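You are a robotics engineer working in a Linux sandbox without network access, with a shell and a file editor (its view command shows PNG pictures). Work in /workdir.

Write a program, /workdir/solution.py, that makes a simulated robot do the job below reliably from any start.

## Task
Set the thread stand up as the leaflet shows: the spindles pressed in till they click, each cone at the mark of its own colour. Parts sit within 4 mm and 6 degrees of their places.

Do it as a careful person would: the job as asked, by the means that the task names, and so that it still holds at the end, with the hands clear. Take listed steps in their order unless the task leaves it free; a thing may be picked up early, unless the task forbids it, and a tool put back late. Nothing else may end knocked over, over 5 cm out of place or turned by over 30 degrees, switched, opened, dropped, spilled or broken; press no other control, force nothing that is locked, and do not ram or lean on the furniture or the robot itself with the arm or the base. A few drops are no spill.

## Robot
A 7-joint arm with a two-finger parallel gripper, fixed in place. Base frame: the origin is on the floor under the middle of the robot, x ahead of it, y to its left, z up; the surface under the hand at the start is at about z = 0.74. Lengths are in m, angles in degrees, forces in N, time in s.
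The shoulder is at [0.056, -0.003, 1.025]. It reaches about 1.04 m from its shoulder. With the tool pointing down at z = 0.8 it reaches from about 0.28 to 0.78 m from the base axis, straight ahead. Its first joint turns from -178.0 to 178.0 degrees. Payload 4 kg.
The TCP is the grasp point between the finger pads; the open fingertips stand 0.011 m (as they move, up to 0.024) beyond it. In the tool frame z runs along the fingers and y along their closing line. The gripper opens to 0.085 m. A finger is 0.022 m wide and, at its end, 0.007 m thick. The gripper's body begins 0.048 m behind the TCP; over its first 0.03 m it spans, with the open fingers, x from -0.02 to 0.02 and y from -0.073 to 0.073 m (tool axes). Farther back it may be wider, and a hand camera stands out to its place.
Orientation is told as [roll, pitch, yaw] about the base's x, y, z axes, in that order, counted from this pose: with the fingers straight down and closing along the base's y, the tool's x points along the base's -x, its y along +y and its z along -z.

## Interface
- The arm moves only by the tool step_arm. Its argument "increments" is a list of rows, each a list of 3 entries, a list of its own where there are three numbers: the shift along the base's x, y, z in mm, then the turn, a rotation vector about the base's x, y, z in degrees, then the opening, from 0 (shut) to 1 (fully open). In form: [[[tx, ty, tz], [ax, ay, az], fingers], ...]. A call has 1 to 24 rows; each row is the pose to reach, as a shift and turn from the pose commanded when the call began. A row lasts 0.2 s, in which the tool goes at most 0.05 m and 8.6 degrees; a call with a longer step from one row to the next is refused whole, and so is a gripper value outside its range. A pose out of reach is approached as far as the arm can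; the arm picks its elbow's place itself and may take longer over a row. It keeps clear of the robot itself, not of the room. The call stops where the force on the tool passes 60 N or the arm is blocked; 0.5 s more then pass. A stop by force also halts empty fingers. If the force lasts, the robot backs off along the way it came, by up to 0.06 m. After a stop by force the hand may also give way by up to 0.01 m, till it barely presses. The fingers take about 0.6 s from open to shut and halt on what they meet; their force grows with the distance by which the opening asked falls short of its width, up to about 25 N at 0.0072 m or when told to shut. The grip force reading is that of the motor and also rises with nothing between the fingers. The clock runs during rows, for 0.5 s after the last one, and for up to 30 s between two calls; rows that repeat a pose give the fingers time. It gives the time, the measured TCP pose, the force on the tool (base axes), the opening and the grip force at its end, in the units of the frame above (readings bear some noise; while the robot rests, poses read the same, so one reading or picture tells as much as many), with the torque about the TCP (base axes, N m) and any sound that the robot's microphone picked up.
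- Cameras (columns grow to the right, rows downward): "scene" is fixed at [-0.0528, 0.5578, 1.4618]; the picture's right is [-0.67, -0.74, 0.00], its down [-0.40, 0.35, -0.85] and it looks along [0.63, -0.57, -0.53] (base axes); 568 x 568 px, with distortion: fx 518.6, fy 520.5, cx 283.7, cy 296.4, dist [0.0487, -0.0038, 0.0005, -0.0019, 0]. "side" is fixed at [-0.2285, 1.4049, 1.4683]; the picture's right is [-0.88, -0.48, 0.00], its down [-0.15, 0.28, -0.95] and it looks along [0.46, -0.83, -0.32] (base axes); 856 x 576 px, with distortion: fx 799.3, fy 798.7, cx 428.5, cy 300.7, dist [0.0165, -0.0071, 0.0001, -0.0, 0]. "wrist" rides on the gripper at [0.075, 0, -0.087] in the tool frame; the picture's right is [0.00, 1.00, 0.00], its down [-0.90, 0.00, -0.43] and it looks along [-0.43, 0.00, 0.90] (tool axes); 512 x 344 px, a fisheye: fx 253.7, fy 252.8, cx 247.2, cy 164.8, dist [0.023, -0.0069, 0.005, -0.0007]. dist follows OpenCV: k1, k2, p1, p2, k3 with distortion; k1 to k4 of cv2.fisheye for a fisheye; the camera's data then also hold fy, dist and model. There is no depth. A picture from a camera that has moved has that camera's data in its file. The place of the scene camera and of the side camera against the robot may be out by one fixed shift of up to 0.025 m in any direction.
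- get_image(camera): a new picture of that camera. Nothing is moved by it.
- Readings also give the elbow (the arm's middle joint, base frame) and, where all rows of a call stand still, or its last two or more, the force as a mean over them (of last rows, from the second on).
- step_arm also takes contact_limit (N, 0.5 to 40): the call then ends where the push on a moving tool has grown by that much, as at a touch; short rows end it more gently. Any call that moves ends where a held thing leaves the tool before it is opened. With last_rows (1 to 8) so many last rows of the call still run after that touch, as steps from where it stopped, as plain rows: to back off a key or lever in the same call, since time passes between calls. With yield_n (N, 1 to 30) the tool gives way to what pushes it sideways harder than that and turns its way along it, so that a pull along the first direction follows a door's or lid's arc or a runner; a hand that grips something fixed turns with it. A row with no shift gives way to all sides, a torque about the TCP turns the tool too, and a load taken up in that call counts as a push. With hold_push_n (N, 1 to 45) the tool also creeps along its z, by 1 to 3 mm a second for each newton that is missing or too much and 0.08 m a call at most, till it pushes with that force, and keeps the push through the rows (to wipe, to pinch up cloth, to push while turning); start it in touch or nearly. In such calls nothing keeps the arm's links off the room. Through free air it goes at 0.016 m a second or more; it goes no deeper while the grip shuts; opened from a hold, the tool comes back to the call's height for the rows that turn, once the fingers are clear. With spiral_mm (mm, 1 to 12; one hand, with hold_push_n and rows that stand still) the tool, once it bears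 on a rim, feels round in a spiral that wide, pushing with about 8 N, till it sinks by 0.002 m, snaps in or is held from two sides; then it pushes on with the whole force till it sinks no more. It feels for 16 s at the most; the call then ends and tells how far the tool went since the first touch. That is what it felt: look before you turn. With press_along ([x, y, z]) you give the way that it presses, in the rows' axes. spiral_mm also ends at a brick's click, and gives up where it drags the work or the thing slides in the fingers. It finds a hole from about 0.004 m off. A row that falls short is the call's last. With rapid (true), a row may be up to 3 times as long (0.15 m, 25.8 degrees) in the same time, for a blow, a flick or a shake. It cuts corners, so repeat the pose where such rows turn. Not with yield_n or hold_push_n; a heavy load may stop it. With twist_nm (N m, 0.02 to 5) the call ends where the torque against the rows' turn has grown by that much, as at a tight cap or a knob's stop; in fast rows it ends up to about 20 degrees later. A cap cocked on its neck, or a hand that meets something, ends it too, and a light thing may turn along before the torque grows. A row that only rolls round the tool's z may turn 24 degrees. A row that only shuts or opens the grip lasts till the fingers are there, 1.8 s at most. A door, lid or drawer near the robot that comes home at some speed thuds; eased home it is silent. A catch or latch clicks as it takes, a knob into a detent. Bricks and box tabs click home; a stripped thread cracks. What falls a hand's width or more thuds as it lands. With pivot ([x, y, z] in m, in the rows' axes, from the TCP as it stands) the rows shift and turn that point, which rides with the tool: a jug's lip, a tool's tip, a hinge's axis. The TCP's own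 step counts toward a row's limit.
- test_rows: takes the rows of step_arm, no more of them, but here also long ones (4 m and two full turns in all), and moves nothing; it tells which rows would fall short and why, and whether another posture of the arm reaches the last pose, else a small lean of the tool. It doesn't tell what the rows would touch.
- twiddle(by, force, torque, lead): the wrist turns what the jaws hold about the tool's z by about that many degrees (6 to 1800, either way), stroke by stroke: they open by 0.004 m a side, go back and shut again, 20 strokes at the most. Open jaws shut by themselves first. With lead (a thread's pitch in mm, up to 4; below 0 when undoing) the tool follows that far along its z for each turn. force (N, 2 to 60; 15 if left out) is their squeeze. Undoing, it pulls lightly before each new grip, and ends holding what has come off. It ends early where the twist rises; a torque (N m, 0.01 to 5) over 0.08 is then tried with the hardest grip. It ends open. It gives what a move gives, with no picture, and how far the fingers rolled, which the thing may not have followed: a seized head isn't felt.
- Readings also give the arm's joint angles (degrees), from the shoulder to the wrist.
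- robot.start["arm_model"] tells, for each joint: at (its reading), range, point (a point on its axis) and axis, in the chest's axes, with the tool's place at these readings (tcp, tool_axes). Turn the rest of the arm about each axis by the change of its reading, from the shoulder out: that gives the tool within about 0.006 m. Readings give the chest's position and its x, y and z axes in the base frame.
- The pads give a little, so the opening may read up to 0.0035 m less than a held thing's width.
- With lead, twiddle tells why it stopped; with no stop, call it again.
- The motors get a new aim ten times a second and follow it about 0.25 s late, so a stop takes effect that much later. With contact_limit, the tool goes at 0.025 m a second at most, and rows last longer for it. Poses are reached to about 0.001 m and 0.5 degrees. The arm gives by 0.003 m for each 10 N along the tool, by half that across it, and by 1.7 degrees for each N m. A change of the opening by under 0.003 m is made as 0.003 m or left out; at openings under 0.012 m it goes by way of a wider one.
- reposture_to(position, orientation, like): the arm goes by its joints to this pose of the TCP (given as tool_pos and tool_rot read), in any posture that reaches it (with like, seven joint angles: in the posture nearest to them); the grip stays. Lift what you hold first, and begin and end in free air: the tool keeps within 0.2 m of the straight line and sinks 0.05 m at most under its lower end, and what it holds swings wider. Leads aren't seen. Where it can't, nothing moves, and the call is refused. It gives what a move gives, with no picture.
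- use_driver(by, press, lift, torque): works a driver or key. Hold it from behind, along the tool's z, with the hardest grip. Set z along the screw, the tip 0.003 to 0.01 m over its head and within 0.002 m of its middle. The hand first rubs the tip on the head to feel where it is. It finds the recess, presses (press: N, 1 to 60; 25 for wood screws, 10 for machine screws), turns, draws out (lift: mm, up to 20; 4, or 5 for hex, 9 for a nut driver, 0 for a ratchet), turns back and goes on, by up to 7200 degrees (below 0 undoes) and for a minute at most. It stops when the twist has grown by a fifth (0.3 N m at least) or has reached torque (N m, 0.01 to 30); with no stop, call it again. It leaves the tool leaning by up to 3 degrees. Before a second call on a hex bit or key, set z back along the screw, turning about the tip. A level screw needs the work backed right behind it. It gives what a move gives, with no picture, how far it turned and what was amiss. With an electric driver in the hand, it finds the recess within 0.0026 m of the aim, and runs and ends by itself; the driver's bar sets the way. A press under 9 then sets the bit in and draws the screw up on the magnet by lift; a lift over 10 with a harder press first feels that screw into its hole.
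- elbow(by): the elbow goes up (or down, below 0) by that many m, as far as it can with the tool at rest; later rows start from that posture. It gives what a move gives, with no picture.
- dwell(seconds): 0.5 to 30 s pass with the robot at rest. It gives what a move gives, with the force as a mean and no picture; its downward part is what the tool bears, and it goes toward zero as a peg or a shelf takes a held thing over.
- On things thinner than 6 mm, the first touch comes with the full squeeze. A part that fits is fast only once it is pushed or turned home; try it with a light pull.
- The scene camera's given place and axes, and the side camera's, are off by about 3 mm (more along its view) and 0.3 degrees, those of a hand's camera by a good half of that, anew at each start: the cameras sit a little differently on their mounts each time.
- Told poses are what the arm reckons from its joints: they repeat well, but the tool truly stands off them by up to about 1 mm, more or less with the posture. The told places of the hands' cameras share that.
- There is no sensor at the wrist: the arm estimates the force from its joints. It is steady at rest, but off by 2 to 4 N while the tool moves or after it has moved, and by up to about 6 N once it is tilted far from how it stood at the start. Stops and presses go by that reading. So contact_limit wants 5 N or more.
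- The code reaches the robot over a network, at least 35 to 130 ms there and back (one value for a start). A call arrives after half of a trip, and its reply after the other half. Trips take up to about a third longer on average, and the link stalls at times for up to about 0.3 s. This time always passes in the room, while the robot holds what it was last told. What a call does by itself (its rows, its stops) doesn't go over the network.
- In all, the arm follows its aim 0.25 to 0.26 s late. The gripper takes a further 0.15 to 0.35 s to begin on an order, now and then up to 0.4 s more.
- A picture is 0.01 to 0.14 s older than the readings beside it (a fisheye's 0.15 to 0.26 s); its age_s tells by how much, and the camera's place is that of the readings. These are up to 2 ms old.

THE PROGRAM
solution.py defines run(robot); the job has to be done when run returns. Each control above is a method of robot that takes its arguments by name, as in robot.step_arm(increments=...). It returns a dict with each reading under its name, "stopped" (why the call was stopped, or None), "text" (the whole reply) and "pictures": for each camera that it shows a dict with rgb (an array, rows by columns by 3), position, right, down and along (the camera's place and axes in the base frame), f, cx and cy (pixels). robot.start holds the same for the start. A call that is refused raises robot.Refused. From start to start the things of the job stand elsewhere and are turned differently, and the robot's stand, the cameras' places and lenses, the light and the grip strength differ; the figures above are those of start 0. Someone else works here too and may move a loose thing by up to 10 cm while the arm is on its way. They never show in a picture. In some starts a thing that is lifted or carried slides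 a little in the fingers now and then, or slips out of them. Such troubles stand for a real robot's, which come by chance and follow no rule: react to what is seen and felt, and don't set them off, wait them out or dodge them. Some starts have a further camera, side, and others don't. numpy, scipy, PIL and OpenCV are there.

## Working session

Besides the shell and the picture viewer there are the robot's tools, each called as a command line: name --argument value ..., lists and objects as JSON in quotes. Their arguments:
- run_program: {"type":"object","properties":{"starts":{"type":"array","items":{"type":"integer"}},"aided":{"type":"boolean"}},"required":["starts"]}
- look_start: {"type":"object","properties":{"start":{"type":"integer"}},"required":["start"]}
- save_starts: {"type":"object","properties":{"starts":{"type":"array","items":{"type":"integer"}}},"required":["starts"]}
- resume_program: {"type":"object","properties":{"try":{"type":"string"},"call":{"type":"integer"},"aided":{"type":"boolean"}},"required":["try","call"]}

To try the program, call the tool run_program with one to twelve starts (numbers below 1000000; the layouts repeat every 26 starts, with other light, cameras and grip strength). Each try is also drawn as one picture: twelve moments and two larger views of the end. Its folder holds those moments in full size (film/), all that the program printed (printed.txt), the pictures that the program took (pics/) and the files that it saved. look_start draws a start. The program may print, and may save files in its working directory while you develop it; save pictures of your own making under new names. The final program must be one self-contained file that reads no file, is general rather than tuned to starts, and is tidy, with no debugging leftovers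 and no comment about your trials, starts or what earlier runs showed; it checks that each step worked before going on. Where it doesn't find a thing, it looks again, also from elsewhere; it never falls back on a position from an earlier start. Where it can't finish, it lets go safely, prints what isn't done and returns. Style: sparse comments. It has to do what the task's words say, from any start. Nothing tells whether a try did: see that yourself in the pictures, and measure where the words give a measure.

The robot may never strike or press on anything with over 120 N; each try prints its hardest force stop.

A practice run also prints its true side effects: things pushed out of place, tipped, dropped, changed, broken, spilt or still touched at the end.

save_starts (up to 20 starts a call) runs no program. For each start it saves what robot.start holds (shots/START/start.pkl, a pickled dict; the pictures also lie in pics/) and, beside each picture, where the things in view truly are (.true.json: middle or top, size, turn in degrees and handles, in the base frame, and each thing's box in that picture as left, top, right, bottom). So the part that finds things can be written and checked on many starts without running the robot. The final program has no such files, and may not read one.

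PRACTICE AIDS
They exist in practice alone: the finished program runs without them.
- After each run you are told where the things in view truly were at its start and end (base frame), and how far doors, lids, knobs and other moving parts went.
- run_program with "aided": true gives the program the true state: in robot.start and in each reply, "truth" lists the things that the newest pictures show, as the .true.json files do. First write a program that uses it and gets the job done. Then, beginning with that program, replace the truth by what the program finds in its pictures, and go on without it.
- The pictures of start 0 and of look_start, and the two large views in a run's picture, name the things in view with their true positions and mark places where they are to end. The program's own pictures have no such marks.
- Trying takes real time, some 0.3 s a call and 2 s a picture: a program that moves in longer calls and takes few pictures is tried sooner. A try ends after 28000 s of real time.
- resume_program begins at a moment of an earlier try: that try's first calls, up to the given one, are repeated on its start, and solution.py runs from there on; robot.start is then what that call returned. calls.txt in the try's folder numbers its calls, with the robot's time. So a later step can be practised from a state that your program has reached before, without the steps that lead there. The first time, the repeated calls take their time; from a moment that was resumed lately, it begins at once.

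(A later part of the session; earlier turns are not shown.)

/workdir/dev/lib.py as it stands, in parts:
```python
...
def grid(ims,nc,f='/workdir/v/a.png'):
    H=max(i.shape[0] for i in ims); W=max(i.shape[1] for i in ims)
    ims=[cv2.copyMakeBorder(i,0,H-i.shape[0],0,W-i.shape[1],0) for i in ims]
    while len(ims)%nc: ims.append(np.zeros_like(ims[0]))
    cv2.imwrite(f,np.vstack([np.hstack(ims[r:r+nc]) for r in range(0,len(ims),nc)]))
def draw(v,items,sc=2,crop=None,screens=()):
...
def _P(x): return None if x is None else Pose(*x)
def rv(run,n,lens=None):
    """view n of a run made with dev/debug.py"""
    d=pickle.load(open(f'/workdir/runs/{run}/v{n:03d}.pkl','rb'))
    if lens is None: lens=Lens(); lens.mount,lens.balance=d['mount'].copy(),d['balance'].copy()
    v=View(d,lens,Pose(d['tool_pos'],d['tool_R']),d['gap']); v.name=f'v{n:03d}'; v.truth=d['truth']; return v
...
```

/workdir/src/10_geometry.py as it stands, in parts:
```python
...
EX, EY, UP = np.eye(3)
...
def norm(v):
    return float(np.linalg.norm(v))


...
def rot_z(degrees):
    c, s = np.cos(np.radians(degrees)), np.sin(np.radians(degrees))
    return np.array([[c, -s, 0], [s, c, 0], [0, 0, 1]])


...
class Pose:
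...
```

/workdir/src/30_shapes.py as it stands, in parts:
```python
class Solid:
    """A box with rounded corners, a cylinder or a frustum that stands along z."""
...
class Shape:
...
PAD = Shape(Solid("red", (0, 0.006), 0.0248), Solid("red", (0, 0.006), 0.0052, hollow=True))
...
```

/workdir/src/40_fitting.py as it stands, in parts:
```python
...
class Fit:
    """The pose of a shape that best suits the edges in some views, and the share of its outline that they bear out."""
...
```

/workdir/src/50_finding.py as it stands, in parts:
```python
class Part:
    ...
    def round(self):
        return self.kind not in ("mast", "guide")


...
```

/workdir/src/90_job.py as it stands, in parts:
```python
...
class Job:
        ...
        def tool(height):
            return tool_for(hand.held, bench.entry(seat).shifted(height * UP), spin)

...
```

```bash
cd /workdir; cat > dev/brief.sh <<'E'
#!/bin/sh
# brief.sh run from to : log without plain moves
sed -n "${2:-1},${3:-99999}p" /workdir/runs/$1/log.txt | grep -v -E "^ +pic|^  base True" | grep -v -E "^ +#[0-9]+ .*gap [0-9.]+ *(dq [0-9])? *$" | sed -E 's/stopped in row [0-9]+: the force on the tool changed.*/TOUCH/; s/\{.contact_limit.: ([0-9]+)\}/cl\1/; s/^ +/ /; s/truetilt/tt/; s/foot moved/fm/; s/ len [0-9,]+//' | cut -c1-150
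E
chmod +x dev/brief.sh; dev/brief.sh 008_start1 150 | grep -v -E "^ done|^ plan" | head -230
```

```text
 #94 t141 step 613.4,-249.4,839.1 r -0,-16,0 F -1,1,2 gap 8.7 cl6  TOUCH
 #95 t145 step 613.1,-250.2,827.0 r 0,-16,0 F -1,1,3 gap 8.7 {'hold_push_n': 10, 'spiral_mm': 4, 'press_along': [0, 0, -1]} {'the tool went since the 
 #96 t146 step 613.1,-250.2,827.0 r 0,-16,0 F -2,1,6 gap 8.7 cl6   
 sink True short 0.3
 track spindle proof 0.59 by 0.58,0.65 at 613.6,-250.0,793.7 tilt 0.3 ERR -0.4,-0.0,0.7 tt 0 
== mount pad ('pad', 0) try 1 t 150.6 call 101
 track pad proof 0.57 by 0.55,0.62 at 512.9,112.3,759.3 tilt 0.3 ERR -1.1,-0.7,1.3 tt 0 
 #109 t169 step 510.1,108.3,772.7 r 0,-20,60 F 1,1,2 gap 66.7 cl8   
 track pad proof 0.62 by 0.55,0.61,0.72 at 513.1,112.4,759.1 tilt 0.1 ERR -0.9,-0.6,1.1 tt 0 
 #112 t172 step 510.2,108.1,772.3 r 0,-20,60 F 1,1,2 gap 47.7   stopped in row 2: the held thing left the tool; the commanded pose is  
 load True sup 0.66 fm -0.9,-0.2,1.1 at 513.6,113.6,808.4 tilt 0.2 ERR -0.4,0.6,0.4 tt 0 foot 513.6,113.6,805.4
 load True sup 0.53 fm -1.1,-0.0,0.9 at 613.6,-250.3,867.8 tilt 0.2 ERR 0.6,-0.3,-0.2 tt 0 foot 613.6,-250.3,864.8
 load True sup 0.61 fm -1.1,0.1,0.8 at 613.7,-250.2,849.2 tilt 0.2 ERR 0.7,-0.2,0.2 tt 0 foot 613.7,-250.2,846.2
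 sink from entry 613.7,-250.1,840.0
 #121 t183 step 607.0,-250.3,847.4 r 0,-20,0 F -1,-0,2 gap 47.7 cl6   
 load True sup 0.49 fm -1.2,0.1,1.2 at 613.6,-250.1,833.4 tilt 1.4 ERR 0.6,-0.1,0.4 tt 2 foot 613.6,-250.1,830.4
 #123 t186 step 607.0,-250.2,784.4 r 0,-20,0 F -0,2,2 gap 47.7 cl6   
 sink True short -0.3
 track pad proof 0.61 by 0.64,0.60 at 613.1,-249.5,764.1 tilt 0.5 ERR -0.9,0.5,1.1 tt 0 
== mount pad ('pad', 1) try 1 t 191.1 call 128
 track pad proof 0.48 by 0.46,0.53 at 530.5,191.4,758.1 tilt 0.7 ERR 0.5,0.4,0.1 tt 0 
 #135 t210 step 528.0,186.7,771.9 r -0,-21,60 F -0,-1,2 gap 66.3 cl8   
 track pad proof 0.52 by 0.49,0.49,0.66 at 530.4,191.3,758.1 tilt 0.7 ERR 0.4,0.3,0.1 tt 0 
 load True sup 0.68 fm -0.7,-0.4,0.6 at 531.5,192.3,807.9 tilt 0.3 ERR 0.5,1.3,-0.1 tt 0 foot 531.5,192.3,804.9
 load True sup 0.69 fm -0.9,0.2,0.8 at 614.5,-149.0,867.8 tilt 0.2 ERR 1.5,0.0,-0.2 tt 0 foot 614.5,-149.0,864.8
 load True sup 0.70 fm -0.9,-0.2,0.5 at 614.6,-150.8,849.2 tilt 0.3 ERR 0.6,0.2,-0.8 tt 0 foot 614.6,-150.8,846.2
 sink from entry 615.0,-150.1,840.0
 #148 t224 step 608.1,-151.1,847.9 r -0,-21,10 F -0,0,1 gap 47.1 cl6   
 load True sup 0.65 fm -0.9,0.1,0.8 at 614.3,-149.9,833.4 tilt 0.5 ERR 1.3,0.1,-0.6 tt 0 foot 614.3,-150.0,830.4
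 #150 t228 step 609.0,-150.6,789.0 r -0,-20,10 F 1,-0,1 gap 47.1 cl6   
 sink True short -0.3
 track pad proof 0.72 by 0.72,0.73 at 613.2,-150.3,763.6 tilt 0.2 ERR -0.8,-0.3,0.6 tt 0 
== mount pad ('pad', 2) try 1 t 232.2 call 155
 track pad proof 0.56 by 0.56,0.57 at 546.7,268.7,759.0 tilt 0.1 ERR -0.3,-0.3,1.0 tt 0 
 #162 t249 step 544.2,264.2,773.2 r 0,-20,60 F 1,-0,3 gap 66.0 cl8   
 track pad proof 0.59 by 0.57,0.55,0.66 at 546.9,268.8,758.8 tilt 0.1 ERR -0.1,-0.2,0.8 tt 0 
 #165 t253 step 544.2,264.0,772.4 r 0,-20,60 F 1,0,1 gap 47.1   stopped in row 2: the held thing left the tool; the commanded pose is  
 load True sup 0.59 fm -0.7,-0.3,1.7 at 548.3,270.1,807.6 tilt 0.3 ERR 0.3,0.1,-0.4 tt 0 foot 548.3,270.1,804.6
 load True sup 0.63 fm -1.0,-0.2,1.0 at 612.6,-50.8,868.5 tilt 0.4 ERR 0.6,0.2,-0.5 tt 0 foot 612.5,-50.8,865.5
 load True sup 0.62 fm -0.9,-0.3,0.8 at 612.5,-50.7,848.7 tilt 0.1 ERR 0.5,0.3,-0.3 tt 0 foot 612.5,-50.7,845.7
 sink from entry 612.8,-50.6,840.0
 #175 t264 step 606.4,-52.9,848.5 r -0,-20,20 F 3,1,3 gap 47.1 cl6   
 load True sup 0.50 fm -1.9,0.2,-1.8 at 612.0,-50.7,837.2 tilt 13.6 head -161 ERR -2.0,-0.7,1.2 tt 16 foot 612.7,-50.5,834.3
 sink False short 63.5
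 load True sup 0.55 fm -2.4,-0.2,-1.4 at 614.0,-50.7,867.3 tilt 2.0 ERR -1.0,-0.7,1.3 tt 0 foot 613.8,-50.7,864.3
 load True sup 0.56 fm -2.5,-0.4,-1.5 at 612.9,-50.8,848.8 tilt 0.2 ERR -1.1,-0.8,1.8 tt 2 foot 613.0,-50.8,845.8
 sink from entry 612.9,-50.7,840.0
 #183 t271 step 608.5,-51.9,846.4 r 0,-9,20 F 0,1,-0 gap 47.1 cl6   
 load True sup 0.52 fm -2.3,0.1,-1.5 at 612.4,-50.4,833.8 tilt 0.1 ERR -0.6,-0.4,1.8 tt 2 foot 612.4,-50.4,830.8
 #185 t273 step 608.6,-52.0,801.4 r 0,-9,20 F -0,0,2 gap 47.1 cl6   
 sink True short -0.1
 track pad proof 0.74 by 0.75,0.73 at 613.8,-50.6,763.9 tilt 1.1 ERR -0.2,-0.6,0.9 tt 0 
== mount holder ('holder', 0) try 1 t 278.0 call 190
 track holder proof 0.87 by 0.86,0.89 at 505.6,8.0,763.2 tilt 0.2 ERR -0.4,-0.0,1.2 tt 0 
 #197 t289 step 503.2,5.7,779.2 r -0,-15,50 F 1,0,2 gap 48.0 cl8   
 track holder proof 0.84 by 0.89,0.84,0.80 at 505.5,8.0,763.0 tilt 0.4 ERR -0.5,-0.0,1.0 tt 0 
 load True sup 0.77 fm 0.0,-0.3,-0.1 at 505.8,8.0,812.8 tilt 0.1 ERR -0.2,0.0,0.8 tt 0 foot 505.8,8.0,790.3
 load True sup 0.74 fm 0.3,0.2,-0.3 at 614.8,-250.1,887.6 tilt 0.2 ERR -0.2,-0.1,0.6 tt 0 foot 614.8,-250.0,865.1
 load True sup 0.66 fm -0.0,-0.1,-0.3 at 613.5,-250.4,868.7 tilt 0.2 ERR -0.5,-0.4,0.7 tt 0 foot 613.5,-250.3,846.2
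 sink from entry 613.7,-250.3,840.0
 #208 t304 step 610.7,-250.7,805.5 r 0,-15,0 F -1,2,4 gap 27.6 cl6   
 sink True short 0.6
 track holder proof 0.48 by 0.48,0.49 at 613.4,-250.8,789.4 tilt 0.1 ERR -0.6,0.2,1.4 tt 0 
== mount holder ('holder', 1) try 1 t 308.6 call 213
 track holder proof 0.77 by 0.76,0.80 at 634.8,199.9,770.5 tilt 0.4 ERR -1.2,-1.1,2.5 tt 0 
 #221 t319 step 632.2,197.8,786.7 r 0,-15,40 F 0,-0,2 gap 48.4 cl8   
 track holder proof 0.77 by 0.63,0.86,0.77 at 635.1,200.2,769.8 tilt 0.2 ERR -0.9,-0.8,1.8 tt 0 
 load True sup 0.77 fm -0.1,-0.3,1.2 at 635.8,201.2,819.3 tilt 0.1 ERR -0.2,-0.8,0.3 tt 0 foot 635.8,201.2,796.8
 load True sup 0.75 fm -0.1,0.1,1.2 at 614.7,-150.0,887.3 tilt 0.1 ERR -0.3,-0.0,0.3 tt 0 foot 614.6,-150.0,864.8
 load True sup 0.74 fm -0.3,0.3,0.9 at 615.1,-149.8,869.0 tilt 0.1 ERR -0.9,0.2,1.0 tt 0 foot 615.1,-149.8,846.5
 sink from entry 615.0,-150.2,840.0
 #233 t335 step 610.2,-151.3,807.2 r 0,-15,10 F 0,2,2 gap 27.9 cl6  TOUCH
 sink True short 1.0
 track holder proof 0.46 by 0.45,0.48 at 614.3,-150.8,788.7 tilt 0.1 ERR -0.7,-0.8,0.7 tt 0 
== mount holder ('holder', 2) try 1 t 339.3 call 238
 track holder proof 0.84 by 0.83,0.86 at 683.3,321.6,762.4 tilt 0.3 ERR 0.3,-0.4,0.4 tt 0 
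 #246 t350 step 681.0,320.0,778.3 r 0,-15,50 F 0,-0,1 gap 48.0 cl8   
 track holder proof 0.81 by 0.86,0.77,0.81 at 682.8,321.4,763.1 tilt 0.1 ERR -0.2,-0.6,1.1 tt 0 
 load True sup 0.77 fm -0.2,-0.4,-0.0 at 683.2,320.8,813.1 tilt 0.3 ERR 0.2,-1.2,0.1 tt 0 foot 683.1,320.8,790.6
 load True sup 0.75 fm -0.4,-0.2,-0.3 at 612.6,-50.2,887.2 tilt 0.2 ERR -0.4,-0.2,0.2 tt 0 foot 612.6,-50.3,864.7
 load True sup 0.74 fm -0.5,-0.0,-0.3 at 612.5,-50.1,868.7 tilt 0.2 ERR -0.5,-0.1,0.7 tt 0 foot 612.6,-50.2,846.2
 sink from entry 613.1,-50.5,840.0
 #258 t366 step 610.7,-51.4,804.6 r -0,-15,20 F -3,1,6 gap 28.5 cl6   
 sink True short 0.6
 track holder proof 0.42 by 0.40,0.49 at 613.6,-51.2,787.8 tilt 1.4 ERR 0.6,-0.2,-0.2 tt 0 
== mount pink cone ('cone', 1) try 1 t 371.2 call 263
 track pink cone proof 0.45 by 0.55,0.43 at 691.8,89.2,798.4 tilt 0.6 ERR 0.8,0.2,-1.6 tt 0 
 #270 t381 step 690.0,88.7,821.5 r 0,-14,30 F -1,1,1 gap 66.3 cl8   
 track pink cone proof 0.54 by 0.41,0.55,0.59 at 690.7,88.4,800.1 tilt 0.6 ERR -0.3,-0.6,0.1 tt 0 
 load True sup 0.63 fm 0.7,0.0,-0.4 at 690.3,87.4,871.7 tilt 0.8 ERR -0.7,-0.6,-0.3 tt 0 foot 689.6,87.4,817.7
 load True sup 0.61 fm 0.3,0.3,-0.5 at 615.0,-150.1,919.0 tilt 0.1 ERR 0.0,-0.1,-0.0 tt 0 foot 614.9,-150.1,865.0
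 load True sup 0.61 fm 0.3,0.0,-0.5 at 615.0,-150.7,900.1 tilt 0.2 ERR -0.0,0.3,0.1 tt 0 foot 614.8,-150.7,846.1
 sink from entry 615.2,-150.3,840.0
 #282 t395 step 614.8,-150.8,842.0 r -0,-15,10 F 0,0,5 gap 45.3 cl6   
 sink True short 0.3
 track pink cone proof 0.72 by 0.72,0.72 at 615.3,-150.6,821.0 tilt 0.0 ERR -0.7,-0.6,1.0 tt 0 
== mount teal cone ('cone', 2) try 1 t 399.9 call 287
 track teal cone proof 0.63 by 0.63,0.64 at 719.0,199.7,801.3 tilt 0.2 ERR -1.0,-1.3,1.3 tt 0 
 #294 t410 step 717.1,198.2,824.3 r -0,-15,40 F -1,2,0 gap 66.3 cl8   
 track teal cone proof 0.62 by 0.62,0.64,0.59 at 719.3,199.8,800.8 tilt 0.1 ERR -0.7,-1.2,0.8 tt 0 
 load True sup 0.62 fm 0.3,-0.0,0.5 at 719.9,200.3,872.0 tilt 0.8 ERR -0.1,-0.7,-0.0 tt 0 foot 719.2,200.0,818.0
 load True sup 0.58 fm 0.0,0.1,0.7 at 613.1,-50.4,919.4 tilt 0.3 ERR 0.1,-0.4,0.4 tt 0 foot 612.8,-50.4,865.4
 load True sup 0.61 fm 0.2,0.2,0.7 at 612.9,-51.0,899.8 tilt 0.1 ERR -0.1,-0.0,-0.2 tt 1 foot 612.9,-51.0,845.8
 sink from entry 613.2,-50.8,840.0
 #305 t424 step 609.8,-51.5,844.2 r -0,-16,10 F 1,1,2 gap 44.3 cl6   
 sink True short -0.3
 track teal cone proof 0.74 by 0.74,0.75 at 613.5,-51.1,820.7 tilt 0.1 ERR -0.5,-0.1,0.7 tt 0 
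== mount yellow cone ('cone', 0) try 1 t 428.7 call 310
 track yellow cone proof 0.68 by 0.72,0.66 at 791.8,293.6,794.4 tilt 0.1 ERR -0.2,-0.4,0.4 tt 0 
 #317 t440 step 790.0,291.7,817.5 r -0,-20,50 F -0,-0,1 gap 66.3 cl8   
 track yellow cone proof 0.63 by 0.71,0.63,0.57 at 792.0,293.5,794.2 tilt 0.2 ERR 0.0,-0.5,0.2 tt 0 
 load True sup 0.55 fm -0.0,-0.3,0.2 at 792.4,293.6,866.3 tilt 0.5 ERR 0.4,-0.4,0.3 tt 0 foot 792.0,293.3,812.3
 #322 t448 repo 489.3,174.0,894.6 r -0,-20,51 F 1,0,-0 gap 0.0   the held thing left the tool; the commanded pose is now the measured o dq 8
 load False sup 0.55 fm -0.0,-0.3,0.2 at 492.5,176.2,871.8 tilt 0.3 ERR 101.5,-43.8,108.8 tt 96 foot 492.5,175.9,817.8
!! SETBACK the yellow cone slipped from the fingers call 325
== search yellow cone call 326
 detect yellow cone at 391.9,219.2,763.2 tilt 95.9 head -134 ERR 0.9,-0.8,0.2 tt 96
== mount yellow cone ('cone', 0) try 2 t 459.8 call 333
 track yellow cone proof 0.43 by 0.44,0.42 at 392.1,219.4,764.3 tilt 93.8 head -133 ERR 1.1,-0.6,1.3 tt 96 
 #340 t476 step 379.8,193.0,778.8 r -35,29,-150 F 0,1,1 gap 66.0 cl8   
 track yellow cone proof 0.40 by 0.44,0.40,0.38 at 392.0,219.7,764.0 tilt 93.8 head -133 ERR 1.0,-0.3,1.0 tt 96 
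 load True sup 0.35 fm -0.0,-0.3,0.8 at 391.9,219.5,814.8 tilt 93.3 head -133 ERR 0.9,0.5,0.8 tt 96 foot 428.6,259.0,818.0
 REFUSED reposture_to it found no way there; nothing moved
 go failed 595.1,-250.3,946.4 room 27
!! SETBACK there is no way to the place of the cone at the yellow mark call 346
== park call 347
 REFUSED reposture_to it found no way there; nothing moved
 go failed 456.2,-157.2,861.4 room 50
!! SETBACK there is no way to set the yellow cone down call 348
== park call 348
 REFUSED reposture_to it found no way there; nothing moved
 go failed 456.2,-157.2,861.4 room 50
!! SETBACK there is no way to set the yellow cone down call 349
== park call 349
 REFUSED reposture_to it found no way there; nothing moved
 go failed 456.2,-157.2,861.4 room 50
!! SETBACK there is no way to set the yellow cone down call 350
== park call 350
 REFUSED reposture_to it found no way there; nothing moved
 go failed 456.2,-157.2,861.4 room 50
!! SETBACK there is no way to set the yellow cone down call 351
== park call 351
 REFUSED reposture_to it found no way there; nothing moved
 go failed 456.2,-157.2,861.4 room 50
!! SETBACK there is no way to set the yellow cone down call 352
== park call 352
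 REFUSED reposture_to it found no way there; nothing moved
 go failed 456.2,-157.2,861.4 room 50
!! SETBACK there is no way to set the yellow cone down call 353
== park call 353
 REFUSED reposture_to it found no way there; nothing moved
 go failed 456.2,-157.2,861.4 room 50
!! SETBACK there is no way to set the yellow cone down call 354
== park call 354
 REFUSED reposture_to it found no way there; nothing moved
 go failed 456.2,-157.2,861.4 room 50
!! SETBACK there is no way to set the yellow cone down call 355
== park call 355
 REFUSED reposture_to it found no way there; nothing moved
 go failed 456.2,-157.2,861.4 room 50
!! SETBACK there is no way to set the yellow cone down call 356
== park call 356
 REFUSED reposture_to it found no way there; nothing moved
 go failed 456.2,-157.2,861.4 room 50
!! SETBACK there is no way to set the yellow cone down call 357
== let_go call 357
== park call 357
 REFUSED reposture_to it found no way there; nothing moved
 go failed 456.2,-157.2,861.4 room 50
!! SETBACK there is no way to set the yellow cone down call 358
 #359 t499 step 379.6,192.7,780.3 r -35,30,-150 F 2,-2,3 gap 40.3 cl6  TOUCH
 #360 t500 step 379.8,192.7,780.3 r -35,30,-150 F 2,-2,1 gap 40.3 cl6  TOUCH
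```

```bash
cd /workdir; dev/brief.sh 008_start9 | grep -v -E "^ done|^ load|^ #" | head -42; grep -c LOST runs/007_start*/log.txt; grep -h "LOST" runs/007_start*/log.txt | cut -c1-140
```

```text
calib 6 1.2,0.6,-0.5,1.9,-1.2,0.6 base 663.2,-98.6 0.28 sup 0.67 None
 detect yellow cone at 766.8,278.2,764.4 tilt 97.1 head 162 ERR 2.8,4.2,-4.6 tt 96
 detect pink cone at 749.9,126.4,796.9 tilt 0.1 ERR 0.9,3.4,-3.1 tt 0
 detect teal cone at 766.7,205.1,795.8 tilt 0.1 ERR 0.7,3.1,-4.2 tt 0
 detect holder at 656.4,375.8,758.6 tilt 0.1 ERR -0.6,4.8,-3.4 tt 0
 detect holder at 642.3,250.5,765.6 tilt 0.1 ERR -0.7,3.5,-2.4 tt 0
 detect holder at 534.7,-3.8,763.2 tilt 0.1 ERR -1.3,1.2,1.2 tt 0
 detect pad at 563.7,164.7,755.9 tilt 3.8 ERR -1.3,1.7,-2.1 tt 0
 detect pad at 595.9,322.8,753.4 tilt 2.8 ERR -1.1,2.8,-4.6 tt 0
 detect pad at 579.9,243.5,755.0 tilt 4.2 ERR -1.1,2.5,-3.0 tt 0
 detect guide at 615.1,-436.8,757.9 tilt 0.1 yaw -0.9 ERR 0.1,1.2,-0.1 tt 0 trueyaw -1.0
 detect mast at 706.1,-378.5,870.8 tilt 0.0 yaw -9.9 ERR 1.1,1.5,-0.2 tt 0 trueyaw -1.0
 detect spindle at 839.6,-246.4,744.2 tilt 85.9 head 95 ERR 294.6,120.6,-48.8 tt 0
 detect spindle at 544.8,-435.9,792.2 tilt 0.1 ERR 0.8,1.1,-0.8 tt 0
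 detect spindle at 545.3,-365.5,791.9 tilt 0.1 ERR 0.3,1.5,-1.1 tt 0
calib 12 -0.6,-0.3,-0.9,-1.0,-1.5,2.4 base 663.4,-100.3 0.10 sup 0.77 831.3,-116.5,744.2
== mount spindle ('spindle', 2) try 1 t 67.2 call 25
!! SETBACK the spindle cannot be gripped where it is call 26
== mount spindle ('spindle', 2) try 1 t 71.8 call 27
 plan spindle lean 15 h 0.08 at 545.3,-365.5,791.9 tilt 0.1 ERR 0.3,1.5,-1.1 tt 0
 track spindle proof 0.42 by 0.40,0.48 at 544.4,-366.6,795.0 tilt 0.2 ERR -0.6,0.4,2.0 tt 0 
 track spindle proof 0.43 by 0.37,0.43,0.46 at 544.2,-366.6,794.0 tilt 0.1 ERR -0.8,0.4,1.0 tt 0 
 sink from entry 663.6,0.2,760.0
 sink True short 0.6
 track spindle proof 0.63 by 0.63,0.62 at 662.4,0.0,795.0 tilt 0.0 ERR -1.6,0.0,2.0 tt 0 
== mount spindle ('spindle', 1) try 1 t 100.6 call 50
 plan spindle lean 15 h 0.08 at 544.8,-435.9,792.2 tilt 0.1 ERR 0.8,1.1,-0.8 tt 0
 track spindle proof 0.36 by 0.35,0.40 at 544.3,-437.3,793.1 tilt 0.4 ERR 0.3,-0.3,0.1 tt 0 
 track spindle proof 0.40 by 0.34,0.38,0.49 at 543.7,-436.9,794.1 tilt 0.4 ERR -0.3,0.1,1.1 tt 0 
 sink from entry 663.9,-100.7,760.0
 sink True short 0.5
 track spindle proof 0.39 by 0.37,0.48 at 663.0,-100.1,794.6 tilt 0.2 ERR -1.0,-0.1,1.6 tt 0 
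== mount spindle ('spindle', 0) try 2 t 129.4 call 75
!! SETBACK the spindle cannot be gripped where it is call 76
== mount spindle ('spindle', 0) try 3 t 132.5 call 77
!! SETBACK the spindle cannot be gripped where it is call 78
== mount spindle ('spindle', 0) try 4 t 135.3 call 79
!! SETBACK the spindle cannot be gripped where it is call 80
== mount spindle ('spindle', 0) try 5 t 138.0 call 81
!! SETBACK the spindle cannot be gripped where it is call 82
== mount spindle ('spindle', 0) try 6 t 140.9 call 83
!! SETBACK the spindle cannot be gripped where it is call 84
runs/007_start0/log.txt:3
runs/007_start1/log.txt:4
runs/007_start14/log.txt:2
runs/007_start2/log.txt:3
runs/007_start3/log.txt:3
runs/007_start4/log.txt:2
runs/007_start5/log.txt:4
runs/007_start9/log.txt:2
!!LOST spool spindle [ 0.531 -0.254  0.746] 92 tool [ 0.5199 -0.3198  0.9327]
!!LOST felt pad [0.514 0.112 0.892] 0 tool [0.5095 0.1093 0.9071]
!!LOST felt pad [0.514 0.113 0.891] 0 tool [0.5089 0.1096 0.9058]
!!LOST felt pad [0.547 0.269 0.758] 0 tool [0.5436 0.2654 0.8889]
!!LOST felt pad [0.546 0.269 0.758] 0 tool [0.544  0.2654 0.834 ]
!!LOST felt pad [0.547 0.269 0.758] 0 tool [0.5428 0.2641 0.9022]
!!LOST yellow thread cone [0.794 0.291 0.794] 0 tool [0.789  0.2913 0.9726]
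!!LOST felt pad [ 0.614 -0.1    0.867] 1 tool [ 0.6082 -0.1009  0.8815]
!!LOST felt pad [ 0.614 -0.1    0.763] 0 tool [ 0.6083 -0.1008  0.7902]
!!LOST felt pad [0.514 0.163 0.893] 1 tool [0.5096 0.1596 0.9073]
!!LOST felt pad [0.514 0.164 0.893] 0 tool [0.5094 0.1604 0.9074]
!!LOST yellow thread cone [0.754 0.256 0.8  ] 0 tool [0.7622 0.2632 0.9491]
!!LOST felt pad [0.513 0.164 0.893] 0 tool [0.5097 0.1601 0.9073]
!!LOST felt pad [ 0.614 -0.2    0.868] 0 tool [ 0.6079 -0.2006  0.8822]
!!LOST felt pad [0.557 0.312 0.761] 33 tool [0.5437 0.315  0.9073]
!!LOST felt pad [ 0.613 -0.1    0.867] 0 tool [ 0.608  -0.1006  0.8814]
!!LOST felt pad [0.53  0.341 0.758] 0 tool [0.527  0.3366 0.8341]
!!LOST felt pad [0.514 0.163 0.894] 0 tool [0.5099 0.1599 0.9074]
!!LOST felt pad [0.53  0.242 0.894] 0 tool [0.5264 0.2372 0.9073]
!!LOST felt pad [0.531 0.241 0.758] 0 tool [0.5267 0.2368 0.9077]
!!LOST felt pad [0.53  0.241 0.758] 0 tool [0.5271 0.2372 0.8134]
!!LOST felt pad [0.565 0.162 0.893] 1 tool [0.561  0.1596 0.9074]
!!LOST felt pad [0.564 0.162 0.893] 0 tool [0.5592 0.1589 0.907 ]
```

```bash
cd /workdir; grep -A22 "== mount yellow cone ('cone', 0) try 1" runs/008_start1/log.txt | grep "#" | cut -c1-150; grep -B8 -A1 "LOST yellow" runs/007_start1/log.txt runs/007_start2/log.txt | cut -c1-190 | sed 's/runs.007_//'; sed -n 320,324p runs/008_start1/calls.txt | cut -c1-250
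```

```text
      #311 t430 step 602.3,-12.0,966.6 r -0,-16,10 F -1,0,0 gap 66.3    
      #312 t433 repo 761.4,316.4,912.6 r -0,-20,50 F 0,0,1 gap 66.3    dq 1
    pic v109 #313
      #314 t435 step 792.2,289.9,887.4 r -0,-20,50 F 0,0,0 gap 66.3    
    pic v110 #315
      #316 t436 step 790.0,291.6,889.4 r -0,-20,50 F 0,-1,0 gap 66.3    
      #317 t440 step 790.0,291.7,817.5 r -0,-20,50 F -0,-0,1 gap 66.3 {'contact_limit': 8}   
    pic v111 #318
      #319 t442 step 790.4,291.7,817.1 r 0,-20,50 F -1,0,1 gap 45.0    
      #320 t444 step 790.4,291.6,889.3 r 0,-20,50 F 1,-1,1 gap 45.0    
    pic v112 #321
      #322 t448 repo 489.3,174.0,894.6 r -0,-20,51 F 1,0,-0 gap 0.0   the held thing left the tool; the commanded pose is now the measured o dq 8
      #323 t449 step 490.4,174.1,894.8 r -0,-20,51 F 0,-0,0 gap 0.0    
    pic v113 #324
      #325 t451 step 490.4,174.1,894.8 r -0,-20,51 F 0,-0,0 gap 66.0    
      #326 t452 step 490.2,173.5,935.2 r -0,-20,51 F -1,1,1 gap 66.0    
start1/log.txt-repo 2.6 -0.1,0.2,-0.2 [-0.1, -25.0, 41.9] like 16.3,48.7,-0.0,50.9,-12.4,58.2,-150.0 J 17.1,48.6,2.1,51.1,-14.3,58.3,-149.0 None
start1/log.txt-t 250.4 at 753.1,313.1,949.4 err -0.2,0.0,-0.0 -0.1,-0.1,-0.0 F -0.6,0.0,1.8 gap 0.0728 0.1  
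start1/log.txt-t 251.7 at 789.1,291.2,872.3 err -0.4,-0.5,0.0 -0.0,0.0,0.0 F -0.6,0.5,0.3 gap 0.0728 0.0  
start1/log.txt-t 253.0 at 789.3,291.8,821.6 err -0.2,0.1,-0.7 -0.0,0.0,0.0 F -0.3,0.3,1.3 gap 0.0728 0.1  
start1/log.txt-t 255.0 at 789.3,291.8,821.9 err -0.2,0.1,-0.4 -0.0,0.0,0.0 F -0.1,0.2,1.6 gap 0.044 24.1  
start1/log.txt-  REL grip yellow thread cone 8.6,-0.2,26.8 tilt 0 yaw -17.0 gap 0.044 24.1
start1/log.txt-t 257.1 at 789.0,291.3,972.6 err -0.5,-0.4,0.3 -0.1,-0.2,-0.1 F 0.6,0.6,1.0 gap 0.0319 1.7 stopped in row 7: the held thing left the tool; the  {'heard': 'thud'}
start1/log.txt-  REL lift yellow thread cone 72.6,-3.0,163.2 tilt 0 yaw -17.0 gap 0.0319 1.7
start1/log.txt:!!LOST yellow thread cone [0.794 0.291 0.794] 0 tool [0.789  0.2913 0.9726]
start1/log.txt-t 259.1 at 789.0,291.2,972.5 err 0.0,-0.1,-0.1 0.1,0.1,0.0 F 0.7,0.7,0.9 gap 0.0719 0.1  
--
start2/log.txt-repo 3.0 0.3,0.2,-0.7 [0.2, -14.9, 40.7] like 17.4,53.3,0.0,38.0,-6.1,74.9,-155.9 J 17.7,53.5,1.7,37.7,-7.7,75.3,-155.1 None
start2/log.txt-t 250.7 at 729.9,289.2,957.6 err -0.6,0.2,-0.1 0.0,0.1,0.1 F 0.0,1.1,0.5 gap 0.0728 0.0  
start2/log.txt-t 251.9 at 762.5,263.7,878.8 err 0.1,0.0,0.1 0.1,0.1,0.1 F 0.2,-0.2,-1.2 gap 0.0728 0.1  
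start2/log.txt-t 253.2 at 762.2,263.7,829.2 err -0.2,0.0,0.5 0.1,0.1,0.0 F 0.1,0.7,1.3 gap 0.0728 0.0  
start2/log.txt-t 255.1 at 762.2,263.4,829.0 err -0.2,-0.3,0.3 0.1,0.1,0.0 F 0.7,-0.4,1.3 gap 0.0429 34.0  
start2/log.txt-  REL grip yellow thread cone 5.2,-0.1,28.6 tilt 0 yaw 116.0 gap 0.0429 34.0
start2/log.txt-t 256.6 at 762.2,263.2,949.1 err -0.2,-0.5,-23.6 0.1,0.1,-0.0 F -0.1,0.5,0.7 gap 0.0 4.3 stopped in row 5: the held thing left the tool; the  
start2/log.txt-  REL lift yellow thread cone 49.1,-0.4,141.2 tilt 0 yaw 116.0 gap 0.0 4.3
start2/log.txt:!!LOST yellow thread cone [0.754 0.256 0.8  ] 0 tool [0.7622 0.2632 0.9491]
start2/log.txt-t 258.3 at 762.4,263.3,949.6 err 0.2,0.1,0.5 0.1,-0.1,0.0 F 1.1,-0.1,-0.6 gap 0.0728 0.1  
320 443.6 s step_arm
321 443.7 s get_image
322 448.2 s reposture_to
323 449.2 s step_arm
324 449.3 s get_image
```

```bash
cd /workdir/dev; cat > t17.py <<'E'
from lib import *
V=[]
for f in sorted(glob.glob('/workdir/runs/008_start1/v*.pkl')):
    v=rv('008_start1',int(f[-7:-4]))
    h=v.shot['held']
    if h and v.shot['parts'][h[0]][0]=='pad': V.append(v)
V=V[:11]
ims=[]
for name,sh in (('round',PAD),('st1',Shape(Solid("red",(0,.006),.0236,(.0018,0)),Solid("red",(0,.006),.0052,hollow=True))),('st2',Shape(Solid("red",(0,.006),.0236,(.001,0)),Solid("red",(0,.006),.0052,hollow=True))),('r24',Shape(Solid("red",(0,.006),.0242),Solid("red",(0,.006),.0052,hollow=True)))):
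    E=[];S=[]
    for v in V:
        h=v.shot['held']; pose=v.tool@_P(h[2]) if False else v.tool@Pose(*h[2]); cl=v.tool.R@EY
        f=Fit(sh,pose,[v],(.0008,.0004,.004),(.4,2.5,.01),np.column_stack([np.cross(cl,pose.axis),cl,pose.axis]),pose@[0,0,.003])
        m=f.pose@[0,0,.003]; t=min((t for t in v.truth if t['name']=='felt pad'),key=lambda t:norm(t['centre']-m))
        R=rot_z(pose.yaw); E.append(np.r_[(m-t['centre'])@R,(pose@[0,0,.003]-t['centre'])@R]*1e3); S.append(f.support)
        if name in('round','st1') and v in (V[1],V[2],V[5]): ims.append(draw(v,[(sh,f.pose)],3,(480,400)))
    print(name,np.mean(E,0),np.std(E,0),round(np.mean(S),3))
grid(ims,3)
E
python3 t17.py
```

```text
round [ 0.75 -0.02 -0.19 -0.42  0.08  0.37] [0.4  0.26 0.37 0.48 0.43 0.52] 0.621
st1 [ 0.45 -0.02  0.11 -0.42  0.08  0.37] [0.4  0.26 0.39 0.48 0.43 0.52] 0.617
st2 [-0.08 -0.02  0.34 -0.42  0.08  0.37] [0.38 0.26 0.4  0.48 0.43 0.52] 0.624
r24 [ 0.13  0.    0.15 -0.42  0.08  0.37] [0.42 0.27 0.41 0.48 0.43 0.52] 0.662
```

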